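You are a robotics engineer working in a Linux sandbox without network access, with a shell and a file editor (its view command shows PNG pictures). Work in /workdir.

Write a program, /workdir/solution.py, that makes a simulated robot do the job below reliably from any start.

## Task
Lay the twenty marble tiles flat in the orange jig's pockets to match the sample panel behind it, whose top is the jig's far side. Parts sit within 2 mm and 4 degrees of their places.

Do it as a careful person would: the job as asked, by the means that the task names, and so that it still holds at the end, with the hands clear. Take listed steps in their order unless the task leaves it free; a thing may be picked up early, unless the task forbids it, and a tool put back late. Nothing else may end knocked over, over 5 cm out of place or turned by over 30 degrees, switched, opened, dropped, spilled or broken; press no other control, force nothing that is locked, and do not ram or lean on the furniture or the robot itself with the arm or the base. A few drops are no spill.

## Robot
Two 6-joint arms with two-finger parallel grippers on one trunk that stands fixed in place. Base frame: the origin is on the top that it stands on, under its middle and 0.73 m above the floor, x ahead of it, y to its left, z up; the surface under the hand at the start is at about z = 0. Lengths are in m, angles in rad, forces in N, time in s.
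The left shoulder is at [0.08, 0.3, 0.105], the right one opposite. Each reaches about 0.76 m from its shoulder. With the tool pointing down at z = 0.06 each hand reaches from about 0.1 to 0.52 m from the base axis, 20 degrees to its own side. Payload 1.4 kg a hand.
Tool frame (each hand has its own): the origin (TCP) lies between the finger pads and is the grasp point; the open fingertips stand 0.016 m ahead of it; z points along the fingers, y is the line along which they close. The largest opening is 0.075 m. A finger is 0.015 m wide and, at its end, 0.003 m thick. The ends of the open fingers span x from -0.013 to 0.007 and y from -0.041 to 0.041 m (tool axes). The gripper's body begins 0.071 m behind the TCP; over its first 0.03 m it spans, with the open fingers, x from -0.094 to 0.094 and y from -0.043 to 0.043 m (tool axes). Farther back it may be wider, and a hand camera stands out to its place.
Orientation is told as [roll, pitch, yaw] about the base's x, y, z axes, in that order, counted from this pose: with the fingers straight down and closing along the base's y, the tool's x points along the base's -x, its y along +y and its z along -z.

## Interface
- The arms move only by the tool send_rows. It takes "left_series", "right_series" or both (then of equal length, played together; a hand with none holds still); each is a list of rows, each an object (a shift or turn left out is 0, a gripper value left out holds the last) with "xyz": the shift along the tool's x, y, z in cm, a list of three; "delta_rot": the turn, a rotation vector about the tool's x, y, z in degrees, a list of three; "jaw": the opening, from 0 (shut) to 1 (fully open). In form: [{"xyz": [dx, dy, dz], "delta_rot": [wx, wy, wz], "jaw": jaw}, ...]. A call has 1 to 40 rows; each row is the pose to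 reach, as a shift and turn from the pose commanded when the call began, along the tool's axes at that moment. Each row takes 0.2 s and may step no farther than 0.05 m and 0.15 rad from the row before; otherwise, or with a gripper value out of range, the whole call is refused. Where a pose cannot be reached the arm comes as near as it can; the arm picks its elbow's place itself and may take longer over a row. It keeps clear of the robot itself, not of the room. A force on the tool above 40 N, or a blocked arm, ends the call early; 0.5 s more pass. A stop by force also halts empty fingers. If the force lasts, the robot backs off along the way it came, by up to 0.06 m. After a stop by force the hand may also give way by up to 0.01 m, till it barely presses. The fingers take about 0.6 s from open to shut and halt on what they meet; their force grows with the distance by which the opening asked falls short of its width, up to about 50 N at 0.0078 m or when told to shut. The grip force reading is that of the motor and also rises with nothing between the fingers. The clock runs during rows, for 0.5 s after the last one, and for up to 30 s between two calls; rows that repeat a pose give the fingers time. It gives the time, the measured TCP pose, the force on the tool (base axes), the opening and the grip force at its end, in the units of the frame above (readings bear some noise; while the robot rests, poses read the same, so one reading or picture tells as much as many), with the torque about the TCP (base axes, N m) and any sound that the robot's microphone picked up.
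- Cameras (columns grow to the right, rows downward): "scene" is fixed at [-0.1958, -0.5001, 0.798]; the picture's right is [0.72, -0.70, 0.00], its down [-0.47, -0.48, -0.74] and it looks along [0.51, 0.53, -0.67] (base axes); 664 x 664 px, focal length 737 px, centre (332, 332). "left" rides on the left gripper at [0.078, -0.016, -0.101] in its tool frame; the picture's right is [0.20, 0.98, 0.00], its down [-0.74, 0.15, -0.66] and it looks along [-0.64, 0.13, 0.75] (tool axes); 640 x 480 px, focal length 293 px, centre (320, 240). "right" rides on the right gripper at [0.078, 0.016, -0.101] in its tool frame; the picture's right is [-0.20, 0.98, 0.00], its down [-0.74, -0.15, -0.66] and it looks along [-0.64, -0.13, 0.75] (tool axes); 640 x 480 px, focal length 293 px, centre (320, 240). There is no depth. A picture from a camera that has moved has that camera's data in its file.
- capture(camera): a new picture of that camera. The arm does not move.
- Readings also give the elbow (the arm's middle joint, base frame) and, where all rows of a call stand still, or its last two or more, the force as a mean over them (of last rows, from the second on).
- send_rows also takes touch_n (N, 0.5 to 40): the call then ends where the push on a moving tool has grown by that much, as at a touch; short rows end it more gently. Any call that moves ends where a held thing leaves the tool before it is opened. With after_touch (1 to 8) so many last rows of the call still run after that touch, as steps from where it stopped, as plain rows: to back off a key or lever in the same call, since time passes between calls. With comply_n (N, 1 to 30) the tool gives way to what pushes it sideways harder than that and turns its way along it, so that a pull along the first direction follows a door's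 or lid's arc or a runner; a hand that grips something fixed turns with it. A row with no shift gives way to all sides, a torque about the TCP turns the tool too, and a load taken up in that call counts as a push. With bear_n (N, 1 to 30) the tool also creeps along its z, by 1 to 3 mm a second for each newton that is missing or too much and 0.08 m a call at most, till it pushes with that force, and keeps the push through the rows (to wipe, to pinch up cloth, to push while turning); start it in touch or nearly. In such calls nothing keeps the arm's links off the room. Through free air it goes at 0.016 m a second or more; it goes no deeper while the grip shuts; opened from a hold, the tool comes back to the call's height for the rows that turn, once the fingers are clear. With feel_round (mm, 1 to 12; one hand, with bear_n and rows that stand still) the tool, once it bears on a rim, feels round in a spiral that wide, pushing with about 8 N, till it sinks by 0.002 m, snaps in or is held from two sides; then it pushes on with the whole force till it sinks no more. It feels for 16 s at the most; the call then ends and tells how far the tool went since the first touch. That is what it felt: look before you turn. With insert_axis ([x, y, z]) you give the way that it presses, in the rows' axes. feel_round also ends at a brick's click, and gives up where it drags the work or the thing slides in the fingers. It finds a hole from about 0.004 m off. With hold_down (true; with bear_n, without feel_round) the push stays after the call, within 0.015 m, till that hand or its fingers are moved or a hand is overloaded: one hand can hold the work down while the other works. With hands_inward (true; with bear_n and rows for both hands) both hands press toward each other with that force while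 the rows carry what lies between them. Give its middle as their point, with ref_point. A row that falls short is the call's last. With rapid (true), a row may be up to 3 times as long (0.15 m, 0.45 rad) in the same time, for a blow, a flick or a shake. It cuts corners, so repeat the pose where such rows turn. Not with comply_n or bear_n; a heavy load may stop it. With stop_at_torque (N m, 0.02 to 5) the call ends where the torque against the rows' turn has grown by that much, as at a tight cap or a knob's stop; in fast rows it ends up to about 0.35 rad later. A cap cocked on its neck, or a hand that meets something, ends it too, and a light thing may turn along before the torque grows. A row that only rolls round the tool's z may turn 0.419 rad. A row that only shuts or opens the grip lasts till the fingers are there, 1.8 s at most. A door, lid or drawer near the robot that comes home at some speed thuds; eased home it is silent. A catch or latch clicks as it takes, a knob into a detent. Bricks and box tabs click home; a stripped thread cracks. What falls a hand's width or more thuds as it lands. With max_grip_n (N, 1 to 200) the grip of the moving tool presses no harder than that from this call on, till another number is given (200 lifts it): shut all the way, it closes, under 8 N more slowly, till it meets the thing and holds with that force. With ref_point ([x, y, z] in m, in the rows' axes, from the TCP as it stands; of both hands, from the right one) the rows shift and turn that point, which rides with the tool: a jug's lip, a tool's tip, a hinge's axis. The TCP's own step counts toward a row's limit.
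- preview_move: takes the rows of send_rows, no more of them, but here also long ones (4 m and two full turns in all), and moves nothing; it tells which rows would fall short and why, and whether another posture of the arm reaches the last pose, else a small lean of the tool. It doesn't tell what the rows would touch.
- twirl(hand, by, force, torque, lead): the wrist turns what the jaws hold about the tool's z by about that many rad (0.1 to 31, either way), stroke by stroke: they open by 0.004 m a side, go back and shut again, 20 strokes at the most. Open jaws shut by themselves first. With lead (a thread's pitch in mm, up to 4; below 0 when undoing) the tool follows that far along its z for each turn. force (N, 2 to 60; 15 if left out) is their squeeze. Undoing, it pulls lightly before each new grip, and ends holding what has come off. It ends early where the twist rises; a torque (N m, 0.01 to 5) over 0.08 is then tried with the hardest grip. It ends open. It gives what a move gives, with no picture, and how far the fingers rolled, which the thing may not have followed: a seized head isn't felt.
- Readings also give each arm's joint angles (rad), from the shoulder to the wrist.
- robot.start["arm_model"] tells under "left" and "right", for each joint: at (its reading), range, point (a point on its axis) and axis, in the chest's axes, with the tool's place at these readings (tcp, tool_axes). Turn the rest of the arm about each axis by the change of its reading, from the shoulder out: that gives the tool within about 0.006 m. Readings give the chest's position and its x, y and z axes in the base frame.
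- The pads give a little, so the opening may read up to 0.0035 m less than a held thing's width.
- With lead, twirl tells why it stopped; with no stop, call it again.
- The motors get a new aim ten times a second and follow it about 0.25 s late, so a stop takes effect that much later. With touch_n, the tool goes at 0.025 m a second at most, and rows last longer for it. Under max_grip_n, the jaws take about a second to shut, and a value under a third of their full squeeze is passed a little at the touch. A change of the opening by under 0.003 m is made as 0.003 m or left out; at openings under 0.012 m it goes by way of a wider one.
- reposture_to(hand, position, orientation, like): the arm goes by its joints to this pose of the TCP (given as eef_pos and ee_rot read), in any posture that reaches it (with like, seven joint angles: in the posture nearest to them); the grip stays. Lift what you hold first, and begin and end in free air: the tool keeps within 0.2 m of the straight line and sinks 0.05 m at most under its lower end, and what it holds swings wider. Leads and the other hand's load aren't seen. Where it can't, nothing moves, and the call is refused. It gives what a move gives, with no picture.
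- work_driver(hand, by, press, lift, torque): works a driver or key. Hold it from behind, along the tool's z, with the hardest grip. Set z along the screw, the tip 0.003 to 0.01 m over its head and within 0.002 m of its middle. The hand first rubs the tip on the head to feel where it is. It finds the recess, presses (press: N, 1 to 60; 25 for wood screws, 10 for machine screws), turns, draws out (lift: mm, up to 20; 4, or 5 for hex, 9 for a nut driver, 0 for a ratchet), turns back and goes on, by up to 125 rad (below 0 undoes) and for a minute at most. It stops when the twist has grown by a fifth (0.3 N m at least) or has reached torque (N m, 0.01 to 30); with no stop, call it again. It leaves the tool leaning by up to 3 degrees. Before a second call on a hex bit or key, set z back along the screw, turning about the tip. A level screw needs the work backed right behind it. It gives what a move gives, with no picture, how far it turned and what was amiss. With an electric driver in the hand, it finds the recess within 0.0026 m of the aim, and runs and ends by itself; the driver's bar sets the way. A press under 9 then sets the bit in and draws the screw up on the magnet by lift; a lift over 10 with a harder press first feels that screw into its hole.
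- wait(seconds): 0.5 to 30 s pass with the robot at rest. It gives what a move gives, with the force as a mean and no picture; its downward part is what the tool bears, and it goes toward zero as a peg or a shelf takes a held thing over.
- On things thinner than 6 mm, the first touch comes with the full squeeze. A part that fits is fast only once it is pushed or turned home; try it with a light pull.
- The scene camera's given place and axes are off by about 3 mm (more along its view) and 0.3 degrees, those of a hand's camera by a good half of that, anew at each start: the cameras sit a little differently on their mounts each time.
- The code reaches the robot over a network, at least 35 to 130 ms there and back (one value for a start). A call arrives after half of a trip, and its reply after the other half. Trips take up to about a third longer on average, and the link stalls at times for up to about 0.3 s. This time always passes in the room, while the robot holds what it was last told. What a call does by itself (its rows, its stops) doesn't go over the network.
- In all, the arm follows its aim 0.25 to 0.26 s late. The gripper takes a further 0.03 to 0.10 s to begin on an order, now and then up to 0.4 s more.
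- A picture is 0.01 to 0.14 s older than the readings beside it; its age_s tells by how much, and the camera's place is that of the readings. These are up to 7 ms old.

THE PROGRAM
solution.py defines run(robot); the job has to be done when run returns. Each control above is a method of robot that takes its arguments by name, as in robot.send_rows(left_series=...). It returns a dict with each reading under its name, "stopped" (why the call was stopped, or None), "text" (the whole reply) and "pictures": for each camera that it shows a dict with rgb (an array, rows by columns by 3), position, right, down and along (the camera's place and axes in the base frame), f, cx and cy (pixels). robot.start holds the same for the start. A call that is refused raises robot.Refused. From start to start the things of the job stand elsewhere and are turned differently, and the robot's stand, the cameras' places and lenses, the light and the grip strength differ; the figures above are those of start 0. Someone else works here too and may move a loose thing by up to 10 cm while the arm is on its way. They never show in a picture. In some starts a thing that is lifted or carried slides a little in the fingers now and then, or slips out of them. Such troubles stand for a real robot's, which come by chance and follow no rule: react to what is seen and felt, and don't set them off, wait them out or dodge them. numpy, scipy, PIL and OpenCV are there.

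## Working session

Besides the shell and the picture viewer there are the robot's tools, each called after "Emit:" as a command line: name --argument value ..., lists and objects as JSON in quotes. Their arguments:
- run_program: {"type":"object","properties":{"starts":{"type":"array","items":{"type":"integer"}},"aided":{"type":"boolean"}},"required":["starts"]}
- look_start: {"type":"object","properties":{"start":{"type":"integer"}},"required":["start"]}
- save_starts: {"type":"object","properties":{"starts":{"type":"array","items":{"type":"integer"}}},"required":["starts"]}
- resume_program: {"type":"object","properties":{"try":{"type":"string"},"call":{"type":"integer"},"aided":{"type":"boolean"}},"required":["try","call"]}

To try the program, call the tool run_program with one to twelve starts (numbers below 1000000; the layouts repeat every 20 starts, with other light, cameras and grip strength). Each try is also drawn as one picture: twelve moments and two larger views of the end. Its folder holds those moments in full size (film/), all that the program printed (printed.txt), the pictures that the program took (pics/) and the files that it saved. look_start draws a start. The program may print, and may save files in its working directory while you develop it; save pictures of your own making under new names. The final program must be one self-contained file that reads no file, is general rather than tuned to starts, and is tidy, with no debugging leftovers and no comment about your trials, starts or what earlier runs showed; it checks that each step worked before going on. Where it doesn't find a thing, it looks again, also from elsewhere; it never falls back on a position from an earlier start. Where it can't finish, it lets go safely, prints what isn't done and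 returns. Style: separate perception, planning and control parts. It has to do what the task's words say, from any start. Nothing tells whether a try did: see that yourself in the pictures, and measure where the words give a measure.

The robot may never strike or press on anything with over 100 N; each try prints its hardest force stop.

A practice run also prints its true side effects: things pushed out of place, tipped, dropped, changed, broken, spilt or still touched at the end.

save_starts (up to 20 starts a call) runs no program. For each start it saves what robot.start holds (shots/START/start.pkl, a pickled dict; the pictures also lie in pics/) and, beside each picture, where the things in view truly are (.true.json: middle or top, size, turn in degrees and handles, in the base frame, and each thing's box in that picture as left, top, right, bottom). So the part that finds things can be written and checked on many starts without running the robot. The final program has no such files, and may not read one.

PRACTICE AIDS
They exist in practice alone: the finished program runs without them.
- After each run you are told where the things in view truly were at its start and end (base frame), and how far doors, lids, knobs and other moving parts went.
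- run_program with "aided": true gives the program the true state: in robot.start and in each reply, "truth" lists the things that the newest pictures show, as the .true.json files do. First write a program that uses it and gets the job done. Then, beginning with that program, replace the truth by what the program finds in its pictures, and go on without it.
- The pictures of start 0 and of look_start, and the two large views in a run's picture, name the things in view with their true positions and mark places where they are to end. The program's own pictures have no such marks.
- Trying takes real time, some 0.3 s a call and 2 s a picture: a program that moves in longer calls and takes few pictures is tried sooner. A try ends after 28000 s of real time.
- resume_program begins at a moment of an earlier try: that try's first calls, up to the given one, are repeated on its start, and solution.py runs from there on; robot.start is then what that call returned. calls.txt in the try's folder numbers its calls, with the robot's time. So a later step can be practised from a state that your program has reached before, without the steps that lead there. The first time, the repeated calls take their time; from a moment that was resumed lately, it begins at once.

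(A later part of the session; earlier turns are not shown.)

View /workdir/v/a.png

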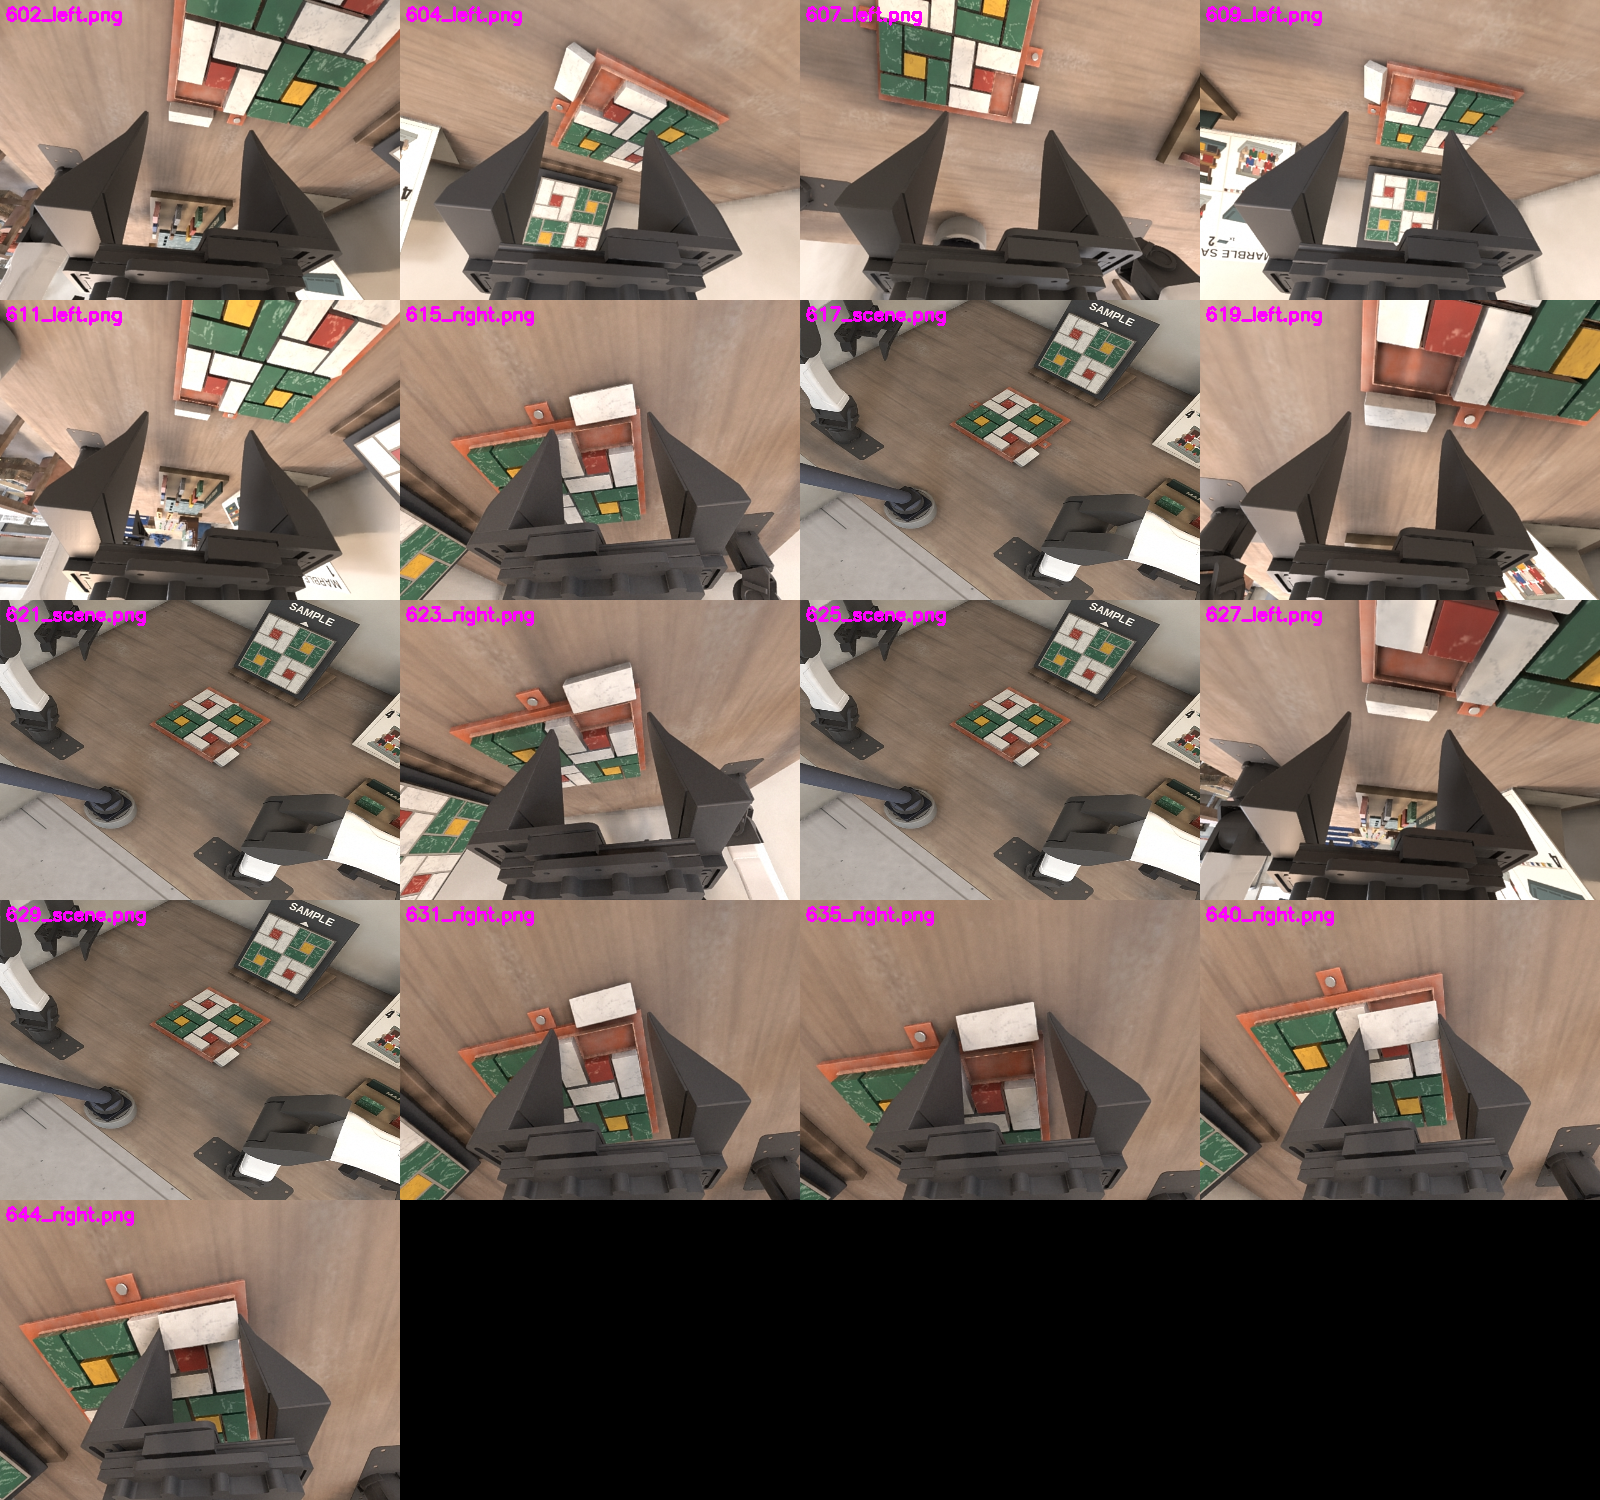

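```bash
cd /workdir; cat dev.py; cat runs/032_start78/pics/615_right.json; echo; cat parts/b_percept.py
```

```text
import glob, json, pickle, sys, time
_src=''.join(open(f).read() for f in sorted(glob.glob('/workdir/parts/[a-y]_*.py')))
open('/workdir/v/all.py','w').write(_src)
exec(compile(_src,'/workdir/v/all.py','exec'))
np.set_printoptions(precision=2,suppress=True,linewidth=200)
def load(fn):
    p=json.load(open(fn[:-4]+'.json')); p={k:np.array(v) if isinstance(v,list) else v for k,v in p.items()}
    p['rgb']=cv2.imread(fn)[...,::-1].copy(); return p
def start(s): return pickle.load(open(f'/workdir/shots/{s}/start.pkl','rb'))
def truth(s): return json.load(open(f'/workdir/shots/{s}/pics/000_scene.true.json'))['things']
def nominal(S):
    s=1 if S=='left' else -1
    T=np.eye(4); R=np.array([[0.2030*s,-0.7386,-0.6429],[0.9792,0.1531*s,0.1332*s],[0,-0.6565,0.7543]])
    U,_,V=np.linalg.svd(R); T[:3,:3]=U@V; T[:3,3]=[0.0776,-0.016*s,-0.1003]; return T
def canvas(view,k=1):
    im=np.clip(view.rgb[...,::-1],0,255).astype('u1')
    return cv2.resize(im,None,fx=k,fy=k,interpolation=cv2.INTER_CUBIC)
def draw_tile(im,view,t,k=1,col=(255,0,255)):
    c=(view.project(t.corners())+.5)*k-.5
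    for i in range(8):
        for b in(1,2,4):
            if not i&b and (i&1 or b==1 or True):
                cv2.line(im,tuple(np.clip(c[i]*16,-1e5,1e5).astype(int)),tuple(np.clip(c[i|b]*16,-1e5,1e5).astype(int)),col if (i&1) else tuple(int(x*.6) for x in col),1,cv2.LINE_AA,4)
def draw_jig(im,view,jig,k=1,col=(255,255,0)):
    for s in RIBS:
        c=(view.project(apply(jig,s))+.5)*k-.5
        cv2.line(im,tuple(np.clip(c[0]*16,-1e5,1e5).astype(int)),tuple(np.clip(c[1]*16,-1e5,1e5).astype(int)),col,1,cv2.LINE_AA,4)
def labels(view):
    im=np.zeros(view.rgb.shape,'f4')
    for n,c in dict(green=(0,200,0),yellow=(0,255,255),red=(0,0,255),white=(255,255,255),orange=(0,130,255),wood=(90,60,40)).items():
        im+=view.colours[n][...,None]*np.array(c,'f4')
    return np.clip(im*(.3+.7*view.clear[...,None]),0,255).astype('u1')
def sheet(ims,n,fn='/workdir/v/a.png'):
    ims=list(ims)
    while len(ims)%n: ims.append(np.zeros_like(ims[0]))
    cv2.imwrite(fn,np.vstack([np.hstack(ims[i:i+n]) for i in range(0,len(ims),n)]))
def picmap(run,log):
    fs=sorted((f for f in glob.glob(run+'/pics/*.png') if not f.split('/')[-1].startswith('000')),key=lambda f:int(f.split('/')[-1].split('_')[0]))
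    ns=[i+1 for i,(n,kw,r) in enumerate(log) if n=='capture']
    return dict(zip(ns,fs))
_runs={}
def runlog(k):
    if k not in _runs:
        run=sorted(glob.glob('/workdir/runs/%03d_*%s'%(int(str(k).split(':')[0]),'start'+str(k).split(':')[1] if ':' in str(k) else '')))[0]; L=pickle.load(open(run+'/log.pkl','rb')); L['pm']=picmap(run,L['log']); _runs[k]=L
    return _runs[k]
def unpk(p):
    t=Tile(p[0],p[1].copy(),p[2][1],p[5] if len(p)>5 else None); t.prior=p[2]; t.support,t.seen=p[3:5]; return t
def restore(k,n):
    """bench, view, held as they were before the study of call n"""
    L=runlog(k); s=L['states'][n]; name,kw,r=L['log'][n-1]; cam=kw['camera']
    pic=dict(r['pictures'][cam]); pic['rgb']=cv2.imread(L['pm'][n])[...,::-1].copy()
    b=Bench(s['jig']); b.pattern=s['pattern']; b.loose=[unpk(p) for p in s['loose']]; [b.mark_laid(k) for k in s['laid']]
    v=View(pic,*s['prior']); H=s['hands']
    if cam!='scene': v.cover_hand(H[cam]['mount'],H[cam]['opening'])
    v.cover_solids(b.fixtures,np.concatenate([MAST]+[arm_spheres(S,h['pose'])[HAND_SPHERES.stop if S==cam else 0:] for S,h in H.items()]))
    return b,v,(unpk(s['held']) if s['held'] else None),s,cam
def truths(k,n): return [x for x in runlog(k)['log'][n-1][2].get('truth',[]) if 'marble' in x['name']]
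def crop(view,t,others=(),top=False,K=5,R=70,radius=1.5,label=''):
    im=canvas(view,K); draw_tile(im,view,t,K)
    m=measure_tile(view,t,list(others),top,radius)
    if m is not None:
        miss,_=edge_terms(view,*m[:3])
        for p,w,e in zip(m[1],m[3],miss): cv2.circle(im,tuple(((p+.5)*K-.5).astype(int)),2,(0,0,255) if w<=.2 else (0,255,255) if abs(e)>.9 else (255,0,0),-1)
    c=(view.project(t.pose[:3,3])*K).astype(int); im=cv2.copyMakeBorder(im,R*K,R*K,R*K,R*K,0)
    im=im[c[1]:c[1]+2*R*K,c[0]:c[0]+2*R*K].copy(); cv2.putText(im,f'{label} {t.seen}/{t.support:.2f}',(5,20),0,.7,(255,0,255),2); return im
{"position": [0.2731, -0.1471, 0.1715], "right": [-0.9744, 0.2241, 0.0176], "down": [0.1861, 0.7602, 0.6224], "along": [0.1261, 0.6098, -0.7825], "f": 292.7, "cx": 320.0, "cy": 240.0, "age_s": 0.113}


# ======================================================================================
# Perception
# ======================================================================================

HAND_BODY_ROW = 350
FINGER_OUTLINE = np.array([[6.7, 6.6, -7], [6.6, 2.56, 15.6], [5.7, 0.05, 15.5], [-5.8, 0, 15.2], [-21.5, 0.6, -3.9]]) * MM


def stated_pose(picture):
    """The camera's pose as the picture states it: x right, y down, z along the view."""
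    left, _, right = np.linalg.svd(np.array([picture["right"], picture["down"], picture["along"]]).T)
    return make_pose(left @ right, picture["position"])


class View:
    """A picture, the pose of its camera and the pixels that the robot's own hand covers."""

    def __init__(self, picture, pose, covariance):
        self.rgb = cv2.GaussianBlur(np.asarray(picture["rgb"], np.float32), (0, 0), 0.55)
        self.focal = picture["f"]
        self.centre = np.array([picture["cx"], picture["cy"]]) - 0.5
        self.pose, self.covariance = pose, covariance
        self.prior = pose, covariance
        self.support, self.seen = 0.0, 0
        self.clear = np.ones(self.rgb.shape[:2], np.float32)
        self.clear[:3], self.clear[-3:], self.clear[:, :3], self.clear[:, -3:] = 0, 0, 0, 0

    @property
    def eye(self):
        return self.pose[:3, 3]

    def pixels(self, local):
        return np.where(local[..., 2:] > 0, self.focal * local[..., :2] / np.maximum(local[..., 2:], 1e-3) + self.centre, -99)

    def project(self, points):
        return self.pixels(apply(inverse(self.pose), points))

    def on_plane(self, pixels, height):
        """Where the rays through these pixels meet a level plane; far away if they never do."""
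        flat = (np.asarray(pixels) - self.centre) / self.focal
        rays = np.concatenate([flat, np.ones_like(flat[..., :1])], -1) @ self.pose[:3, :3].T
        return self.eye + rays * (height - self.eye[2]) / np.minimum(rays[..., 2:], -1e-3)

    def cover_hand(self, mount, opening):
        for side in (-1, 1):
            sections = self.pixels(apply(inverse(mount), finger_sections(opening, side)))
            for lower, upper in zip(sections, sections[1:]):
                hull = cv2.convexHull(np.round(np.r_[lower, upper]).astype(np.int32))
                cv2.fillConvexPoly(self.clear, hull, 0)
                cv2.polylines(self.clear, [hull], True, 0, 7)
        self.clear[HAND_BODY_ROW:] = 0

    def cover_solids(self, boxes, spheres):
        """Marks where these things stand between the camera and the bench."""
        rows, columns = np.mgrid[2:self.clear.shape[0]:4, 2:self.clear.shape[1]:4]
        ends = self.on_plane(np.stack([columns, rows], -1), TILE_HEIGHT).reshape(-1, 3)
        rays = (ends - self.eye) / np.linalg.norm(ends - self.eye, axis=1, keepdims=True)
        centres = spheres[:, :3] - self.eye
        along = rays @ centres.T
        behind = (along > 0) & (np.sum(centres ** 2, axis=1) - along ** 2 < spheres[:, 3] ** 2)
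        covered = (hidden_by(self, ends, boxes) | behind.any(1)).reshape(rows.shape)
        self.clear[cv2.resize(covered.astype(np.uint8), self.clear.shape[::-1], interpolation=cv2.INTER_NEAREST) > 0] = 0

    def is_clear(self, pixels):
        return sample(self.clear, pixels) > 0.99

    def is_near(self, xy, radius=0.0):
        """Whether the camera looks down on this place steeply enough, or is within this radius of it."""
        return np.linalg.norm(xy - self.eye[:2], axis=-1) < max(2.2 * self.eye[2], radius)

    def shows(self, points, blockers=()):
        return self.is_clear(self.project(points)) & ~hidden_by(self, points, blockers)

    def colours(self):
        return classify_colours(self)

    def slopes(self):
        """The colours' slopes to the right and downward, scaled so that a plain edge comes to about one."""
        smooth = np.sqrt(cv2.GaussianBlur(self.rgb, (0, 0), 0.5) + 4)
        across, down = (cv2.Sobel(smooth, cv2.CV_32F, *order, scale=0.125) for order in ((1, 0), (0, 1)))
        scale = cv2.dilate(np.sqrt(np.sum(across ** 2 + down ** 2, axis=2)), np.ones((5, 5)))[..., None] + 0.12
        return across / scale, down / scale


def sample(image, pixels):
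    """The image's values at these pixels, zero outside it."""
    flat = np.clip(pixels, -9, 9999).reshape(-1, 2).astype(np.float32)
    padded = np.zeros((len(flat) // 512 + 1, 512, 2), np.float32)
    padded.reshape(-1, 2)[:len(flat)] = flat
    values = cv2.remap(image, padded, None, cv2.INTER_LINEAR)
    return values.reshape((-1,) + image.shape[2:])[:len(flat)].reshape(pixels.shape[:-1] + image.shape[2:])


def ramp(value, low, high):
    return np.clip((value - low) / (high - low), 0, 1).astype(np.float32)


def classify_colours(view):
    """How much each pixel looks like each material, judged against the bench's wood."""
    log = np.log(cv2.GaussianBlur(view.rgb, (0, 0), 0.8) + 4)
    red, yellow, light = log[..., 0] - log[..., 1], log[..., 1] - log[..., 2], log.mean(2)
    rows, columns = np.mgrid[:red.shape[0]:4, :red.shape[1]:4]
    ground = view.on_plane(np.stack([columns, rows], -1), 0)
    near = (np.abs(ground[..., 0] - 0.32) < 0.32) & (np.abs(ground[..., 1]) < 0.6) & (view.clear[::4, ::4] > 0)
    tints = np.stack([red, yellow, light], -1)[::4, ::4]
    woody = near & (np.abs(tints[..., 0] - 0.18) < 0.12) & (np.abs(tints[..., 1] - 0.15) < 0.17)
    wood = np.median(tints[woody], axis=0) if woody.sum() > 150 else np.array([0.18, 0.14, np.median(light)])
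    red, yellow, light = red - wood[0], yellow - wood[1], light - wood[2]
    crimson = 0.85 * (red - 0.2) - yellow
    return {
        "green": ramp(-red, 0.17, 0.27) * ramp(yellow, -0.09, -0.03),
        "yellow": ramp(yellow - np.maximum(red, 0), 0.16, 0.3),
        "red": ramp(red, 0.18, 0.28) * ramp(crimson, 0.07, 0.15),
        "white": ramp(-red - yellow + 0.2 * np.maximum(light, 0), 0.08, 0.15) * ramp(light, -0.35, -0.05)
        * ramp(red, -0.27, -0.2),
        "orange": ramp(red, 0.1, 0.2) * ramp(crimson, 0.15, 0.07) * ramp(yellow - red, 0.2, 0.1),
        "wood": ramp(np.hypot(red, yellow * 0.8), 0.11, 0.07),
    }


# ---- Edges ---------------------------------------------------------------------------

def points_along(view, starts, ends, spacing=4.0, margin=3.0):
    """Points on segments, evenly spaced in the picture; also their directions and segments' numbers."""
    lengths = np.minimum(np.linalg.norm(view.project(ends) - view.project(starts), axis=1), 400)
    margin = np.minimum(margin, np.maximum(lengths / 2, 3.5))
    counts = np.maximum(((lengths - 2 * margin) / spacing + 1).astype(int), 0)
    index = np.repeat(np.arange(len(starts)), counts)
    rank = np.arange(len(index)) - np.repeat(np.cumsum(counts) - counts, counts)
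    share = 0.5 + (rank - (counts[index] - 1) / 2) * spacing / lengths[index]
    directions = (ends - starts)[index]
    return starts[index] + directions * share[:, None], directions, index


def image_normals(view, points, directions, outward):
    """The points' pixels, and the edge's normals there that point the way of outward."""
    pixels = view.project(points)
    along = view.project(points + directions * 1e-3) - pixels
    normals = along[:, ::-1] * [-1, 1] / (np.linalg.norm(along, axis=1, keepdims=True) + 1e-12)
    side = np.sum((view.project(points + outward * 1e-4) - pixels) * normals, axis=1)
    return pixels, normals * np.where(side < 0, -1, 1)[:, None]


BEVEL = np.array([0.27, 0.27, 0.4]) * MM
PROFILE_STEP = 0.5
PROFILE_PAD = 4


def profiles(view, pixels, normals, radius):
    """Colours across an edge, averaged along it, and the offsets at which they were taken."""
    reach = int(np.ceil(radius / PROFILE_STEP)) + PROFILE_PAD + 1
    offsets = np.arange(-reach, reach + 1) * PROFILE_STEP
    across = pixels[:, None] + normals[:, None] * offsets[:, None]
    along = normals[:, ::-1] * [-1, 1]
    grid = across[:, :, None] + along[:, None, None] * np.arange(-2, 3)[:, None]
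    return sample(view.rgb, grid).mean(2), offsets[PROFILE_PAD:-PROFILE_PAD]


def shifted(profile, steps):
    return profile[:, PROFILE_PAD + steps:profile.shape[1] - PROFILE_PAD + steps]


def best_peak(response, weight, offsets, radius):
    """The offset and strength of each response's best peak."""
    before, here, after = response[:, :-2], response[:, 1:-1], response[:, 2:]
    strength = np.where((here >= before) & (here > after), here * weight[:, 1:-1], 0)
    best = np.argmax(strength * np.exp(-0.5 * (offsets[1:-1] / radius) ** 2), axis=1)
    at = np.arange(len(best)), best
    fraction = 0.5 * (before[at] - after[at]) / np.minimum(before[at] - 2 * here[at] + after[at], -1e-6)
    return offsets[1:-1][best] + PROFILE_STEP * np.clip(fraction, -1, 1), strength[at]


def tint(rgb):
    """Coordinates in which shade counts for less than hue."""
    log = np.log(rgb + 8)
    return np.stack([log[..., 0] - log[..., 1], 0.8 * (log[..., 1] - log[..., 2]), 0.25 * log.mean(-1)], -1)


def find_steps(view, pixels, normals, inside, radius):
    """Where the colour first leaves that of the face inside the edge, and how plain that step is."""
    profile, offsets = profiles(view, pixels, normals, radius + 1.5)
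    response = np.linalg.norm(shifted(profile, 1) - shifted(profile, -1), axis=2)
    unlike = np.linalg.norm(tint(shifted(profile, 0)) - tint(inside)[:, None], axis=2)
    low = unlike[:, :len(offsets) // 2].min(1, keepdims=True)
    limit = low + np.clip(0.45 * (unlike.max(1, keepdims=True) - low), 0.02, 0.16)
    belonging = np.cumsum(np.clip((limit - unlike) / (limit - low), -1, 1), axis=1)
    weight = np.exp((belonging - belonging.max(1, keepdims=True)) / 2.5) * (np.abs(offsets) <= radius + 0.3)
    offset, strength = best_peak(response, weight, offsets, 1.5 * radius)
    return offset, ramp(strength, 1.2, 5) * ramp(low[:, 0], 0.3, 0.18)


def find_ridges(view, pixels, normals, radius):
    """Where a rib's light top runs; normals point away from its visible flank."""
    profile, offsets = profiles(view, pixels, normals, radius)
    grey = profile.mean(2)
    response = shifted(grey, 0) - (shifted(grey, -3) + shifted(grey, 3)) / 2
    warm = ramp(np.log((shifted(profile, 0)[..., 0] + 4) / (shifted(profile, 0)[..., 2] + 4)), 0.15, 0.3)
    offset, strength = best_peak(response, warm * (shifted(grey, 0) > shifted(grey, -3) - 3), offsets, radius)
    return offset, ramp(strength, 2.5, 9)


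def hidden_by(view, points, boxes, margin=0.7 * MM):
    """Which points lie behind one of these boxes."""
    hidden = np.zeros(len(points), bool)
    for box in boxes:
        back = inverse(box.pose)
        eye = apply(back, view.eye)
        rays = apply(back, points) - eye + 1e-12
        first, second = (-box.half - margin - eye) / rays, (box.half + margin - eye) / rays
        enter, leave = np.minimum(first, second).max(1), np.maximum(first, second).min(1)
        hidden |= (enter < leave) & (enter < 1) & (leave > 0)
    return hidden


def face_spots(view, tile, normal, others):
    """The spots of a tile's face that show, and their colours; None if there are too few."""
    first, second = np.eye(3)[normal == 0]
    grid = np.linspace(-0.75, 0.75, 6)
    points = apply(tile.pose, np.array([normal + a * first + b * second for a in grid for b in grid]) * tile.half)
    pixels = view.project(points)
    shown = view.is_clear(pixels) & ~hidden_by(view, points, others, 0)
    return (points[shown], sample(view.rgb, pixels[shown])) if shown.sum() >= 3 else None


def colours_near(points, spots, colours):
    nearest = np.argsort(np.linalg.norm(points[:, None] - spots, axis=2), axis=1)[:, :7]
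    return np.median(colours[nearest], axis=1)


def tile_edges(view, tile, others, top_only):
    """The edges of a tile that can be measured: their ends, outward ways and the faces inside."""
    eye = apply(inverse(tile.pose), view.eye)
    up, sides = np.eye(3)[2], np.array([(1, 0, 0), (0, 1, 0), (-1, 0, 0), (0, -1, 0)], float)
    aheads = np.roll(sides, -1, axis=0)
    rims = view.project(apply(tile.pose, np.array([sides + up, sides + up + 0.1 * aheads, sides - up]) * tile.half))
    along, down = rims[1] - rims[0], rims[2] - rims[0]
    widths = np.abs(along[:, 0] * down[:, 1] - along[:, 1] * down[:, 0]) / (np.linalg.norm(along, axis=1) + 1e-12)
    widths *= sides @ eye > np.abs(sides) @ tile.half
    top = face_spots(view, tile, up, others)
    edges = []
    for k, (side, ahead) in enumerate(zip(sides, aheads)):
        if top is not None and not 1.6 < widths[k] < 3:
            level = up * (0.3 if 0 < widths[k] < 3 else 1)
            edges.append((side + level - ahead, side + level + ahead, side, top))
        face = face_spots(view, tile, side, others) if widths[k] >= 3 else None
        if face is None:
            continue
        if not top_only:
            edges.append((side - up - ahead, side - up + ahead, -up, face))
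        for way, neighbour in ((ahead, (k + 1) % 4), (-ahead, (k - 1) % 4)):
            if widths[neighbour] < 1.6:
                edges.append((side + way + up, side + way - up * (0.2 if top_only else 1), way, face))
    if not edges:
        return None
    starts, ends, outward, faces = zip(*edges)
    half = tile.half - BEVEL
    return apply(tile.pose, starts * half), apply(tile.pose, ends * half), outward @ tile.pose[:3, :3].T, faces


def measure_tile(view, tile, others, top_only, radius):
    """Edge points of a tile, the pixels where they were found, their normals and weights."""
    edges = tile_edges(view, tile, others, top_only)
    if edges is None:
        return None
    starts, ends, outward, faces = edges
    points, directions, index = points_along(view, starts, ends)
    pixels, normals = image_normals(view, points, directions, outward[index])
    keep = view.is_clear(pixels) & ~hidden_by(view, points, others)
    if keep.sum() < 3:
        return None
    inside = np.concatenate([colours_near(points[keep & (index == k)], *face) for k, face in enumerate(faces)])
    offset, weight = find_steps(view, pixels[keep], normals[keep], inside, radius)
    return points[keep], pixels[keep] + normals[keep] * offset[:, None], normals[keep], weight


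def measure_ribs(view, jig, tiles, radius):
    points, directions, _ = points_along(view, apply(jig, RIBS[:, 0]), apply(jig, RIBS[:, 1]), 6.0, 6.0)
    pixels, normals = image_normals(view, points, directions, np.array([0, 0, 1.0]))
    keep = view.is_clear(pixels) & ~hidden_by(view, points, tiles, 2.2 * MM)
    if keep.sum() < 3:
        return None
    offset, weight = find_ridges(view, pixels[keep], normals[keep], radius)
    return points[keep], pixels[keep] + normals[keep] * offset[:, None], normals[keep], weight


# ---- Fitting -------------------------------------------------------------------------

EDGE_NOISE = 0.6


def edge_terms(view, points, found, normals):
    """Each edge's miss in pixels, and how it changes as its point moves."""
    local = apply(inverse(view.pose), points)
    miss = np.sum((view.pixels(local) - found) * normals, axis=1)
    slope = np.c_[normals, -np.sum(normals * local[:, :2], axis=1) / local[:, 2]] * view.focal / local[:, 2:]
    return miss, slope @ view.pose[:3, :3].T


def rigid_slopes(slope, points, origin):
    return np.c_[slope, np.cross(points - origin, slope)]


def fit(view, radii, jig, tiles=(), held=None, blockers=(), rigid=False):
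    """Refines the camera's pose and those of the tiles, all together, from the picture's edges.

    The tiles stand still in the world and a held one rides with the camera. Each starts from its pose
    and is drawn toward its prior. Each is told its new covariance, how many edge points of it showed
    and what share of them bore it out; the view is told the same of the jig's ribs. With rigid, the
    tiles in the world stay at their priors.
    """
    bodies = [view] + list(tiles) + ([held] if held else [])
    solids = bodies[1:] + list(blockers)
    begun, stiffness = [body.prior[0] for body in bodies], [np.linalg.inv(body.prior[1]) for body in bodies]
    moved = np.array([difference(body.pose, start) for body, start in zip(bodies, begun)])
    if rigid:
        stiffness[1:1 + len(tiles)] = [1e4 * matrix for matrix in stiffness[1:1 + len(tiles)]]
    if held:
        moved[-1] = difference(begun[0] @ inverse(view.pose) @ held.pose, begun[-1])
    for radius in radii:
        found = [measure_ribs(view, jig, solids, radius)]
        for tile in bodies[1:]:
            others = [other for other in solids if other is not tile and np.linalg.norm(other.xy - tile.xy) < 0.13]
            in_jig = tile is not held and over_jig(jig, tile.xy)
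            found.append(measure_tile(view, tile, others, in_jig, min(radius, 2) if tile is held else radius))
        anchors = [np.eye(4)] + [inverse(body.pose) for body in bodies[1:]]
        for scale in (0.7 * radius, 0.45 * radius, 0.3 * radius):
            normal_matrix, gradient = np.zeros((6 * len(bodies),) * 2), np.zeros(6 * len(bodies))
            for k, (body, measured) in enumerate(zip(bodies, found)):
                own = np.arange(6 * k, 6 * k + 6)
                normal_matrix[np.ix_(own, own)] += stiffness[k]
                gradient[own] += stiffness[k] @ moved[k]
                if measured is None:
                    body.seen, body.support = 0, 0.0
                    continue
                points, pixels, normals, weight = measured
                points = apply(body.pose @ anchors[k], points) if k else points
                miss, slope = edge_terms(view, points, pixels, normals)
                body.seen, body.support = len(miss), np.mean((np.abs(miss) < 0.9) & (weight > 0.2))
                if k == 0:
                    slopes = -rigid_slopes(slope, points, view.eye)
                else:
                    slopes = rigid_slopes(slope, points, body.pose[:3, 3])
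                    if body is not held:
                        slopes, own = np.c_[-rigid_slopes(slope, points, view.eye), slopes], np.r_[0:6, own]
                weighted = slopes.T * weight / (1 + (miss / scale) ** 2) / EDGE_NOISE ** 2
                normal_matrix[np.ix_(own, own)] += weighted @ slopes
                gradient[own] += weighted @ miss
            moved -= np.linalg.solve(normal_matrix, gradient).reshape(-1, 6)
            for body, start, step in zip(bodies, begun, moved):
                body.pose = nudge(start, step)
            if held:
                held.pose = view.pose @ inverse(begun[0]) @ held.pose
    covariance = np.linalg.inv(normal_matrix)
    for k, body in enumerate(bodies):
        body.covariance = covariance[6 * k:6 * k + 6, 6 * k:6 * k + 6]


def fit_mount(picture, mount, opening):
    """The camera's true pose on the hand, from the outline of the fingertips, and the share of it that fitted."""
    view = View(picture, mount, None)
    prior = np.linalg.inv(spread(2 * MM, 1.5 * MM, 2 * MM, 0.1 * DEG, 0.1 * DEG, 0.1 * DEG))
    outlines = [(FINGER_OUTLINE + [0, opening / 2, 0]) * [1, side, 1] for side in (-1, 1)]
    starts, ends = np.concatenate([o[:-1] for o in outlines]), np.concatenate([o[1:] for o in outlines])
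    outward = np.array([[0, 1, 0], [0, 0, 1], [0, -1, 0], [0, -1, 0]] * 2) * np.repeat([[1, -1, 1], [1, 1, 1]], 4, axis=0)
    moved = np.zeros(6)
    for radius in (10, 7, 4, 2, 1.5):
        points, directions, index = points_along(view, starts, ends, 2.5, 1.8)
        pixels, normals = image_normals(view, points, directions, outward[index])
        dark = np.median(sample(view.rgb, view.project(np.array([[0, s * (opening / 2 + MM), -5 * MM] for s in (-1, 1)]))), 0)
        offset, weight = find_steps(view, pixels, normals, np.tile(dark, (len(pixels), 1)), radius)
        for scale in (0.7 * radius, 0.45 * radius, 0.3 * radius):
            miss, slope = edge_terms(view, points, pixels + normals * offset[:, None], normals)
            slopes = -rigid_slopes(slope, points, view.eye)
            weighted = slopes.T * weight / (1 + (miss / scale) ** 2) / 0.4 ** 2
            moved -= np.linalg.solve(weighted @ slopes + prior, weighted @ miss + prior @ moved)
            view.pose = nudge(mount, moved)
    return view.pose, np.mean((np.abs(miss) < 0.5) & (weight > 0.3))


# ---- Finding tiles by their colour ---------------------------------------------------

def plan_view(view, image, middle, height, size, step):
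    """The image redrawn from above on a level square; rows run along x and columns along y."""
    ticks = (np.arange(size) - size // 2) * step
    x, y = np.meshgrid(ticks + middle[0], ticks + middle[1], indexing="ij")
    return sample(image, view.project(np.stack([x, y, np.full_like(x, height)], -1)))


def drawn(polygon, size, step):
    """The convex hull of points (x, y) drawn as a plan view about the origin."""
    canvas = np.zeros((size, size), np.uint8)
    corners = np.round((polygon[:, ::-1] / step + size // 2) * 16).astype(np.int32)
    cv2.fillConvexPoly(canvas, cv2.convexHull(corners), 1, shift=4)
    return canvas.astype(np.float32)


def match_tile(view, colour, image, middle):
    """The level tile near middle whose outline best covers the colour, and a score up to 1."""
    step, height = 1.5 * MM, TILE_HEIGHT / 2
    likeness = plan_view(view, image * view.clear, middle, height, 125, step)
    known = plan_view(view, view.clear, middle, height, 125, step)
    best = None, -1.0
    tile = Tile(colour, np.eye(4))
    for yaw in np.arange(0, tile.symmetry, 6 * DEG):
        tile.pose = make_pose(turn_z(yaw), [*middle, height])
        outline = view.on_plane(view.project(tile.corners()), height)[:, :2] - middle
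        whole, top = drawn(outline, 81, step), drawn(outline[1::2], 81, step)
        ring = cv2.dilate(whole, np.ones((7, 7))) - whole
        inner = 0.55 * top + 0.45 * whole if colour == "white" else whole
        shown, filled, spilt = (cv2.matchTemplate(a, b / b.sum(), cv2.TM_CCORR)
                                for a, b in ((known, inner), (likeness, inner), (likeness, ring)))
        score = (filled + 0.85 * (1 - shown)) - 0.7 * spilt - 3 * np.maximum(0.55 - shown, 0)
        at = np.unravel_index(score.argmax(), score.shape)
        if score[at] > best[1]:
            best = make_pose(turn_z(yaw), [*(middle + (np.array(at) - 22) * step), height]), score[at]
    tile = Tile(colour, best[0], flat_spread(6 * MM, 6 * DEG))
    tile.match = best[1]
    return tile


def silhouette(view, tile, grow=0):
    canvas = np.zeros(view.clear.shape, np.uint8)
    hull = cv2.convexHull(np.round(np.clip(view.project(tile.corners()), -2000, 2000)).astype(np.int32))
    cv2.fillConvexPoly(canvas, hull, 1)
    if grow:
        cv2.polylines(canvas, [hull], True, 1, 2 * grow + 1)
    return canvas > 0


def find_tiles(view, wanted, ignore):
    """Level tiles whose place wanted(xy) accepts, apart from those in ignore."""
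    tiles = []
    for colour in TILE_SIZES:
        image = view.colours[colour] * view.clear
        for known in ignore:
            image[silhouette(view, known, 2)] = 0
        blobs = cv2.morphologyEx((image > 0.5).astype(np.uint8), cv2.MORPH_OPEN, np.ones((3, 3)))
        _, labels, stats, _ = cv2.connectedComponentsWithStats(blobs)
        for label in np.flatnonzero(stats[1:, cv2.CC_STAT_AREA] > 30) + 1:
            rest = labels == label
            for _ in range(3):
                depth = cv2.distanceTransform(rest.astype(np.uint8), cv2.DIST_L2, 3)
                core = np.argwhere(depth > 0.8 * depth.max())[:, ::-1]
                seed = core[np.argmin(np.linalg.norm(core - core.mean(0), axis=1))]
                middle = view.on_plane(seed, TILE_HEIGHT / 2)
                if not (view.is_near(middle[:2]) and wanted(middle[:2])):
                    break
                area = silhouette(view, Tile(colour, make_pose(position=middle))).sum()
                if not 0.3 * area < rest.sum() < 4 * area:
                    break
                tile = match_tile(view, colour, image, middle[:2])
                if tile.match < 0.5:
                    break
                tiles.append(tile)
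                rest &= ~silhouette(view, tile, 2)
                if not rest.any():
                    break
    return tiles
```

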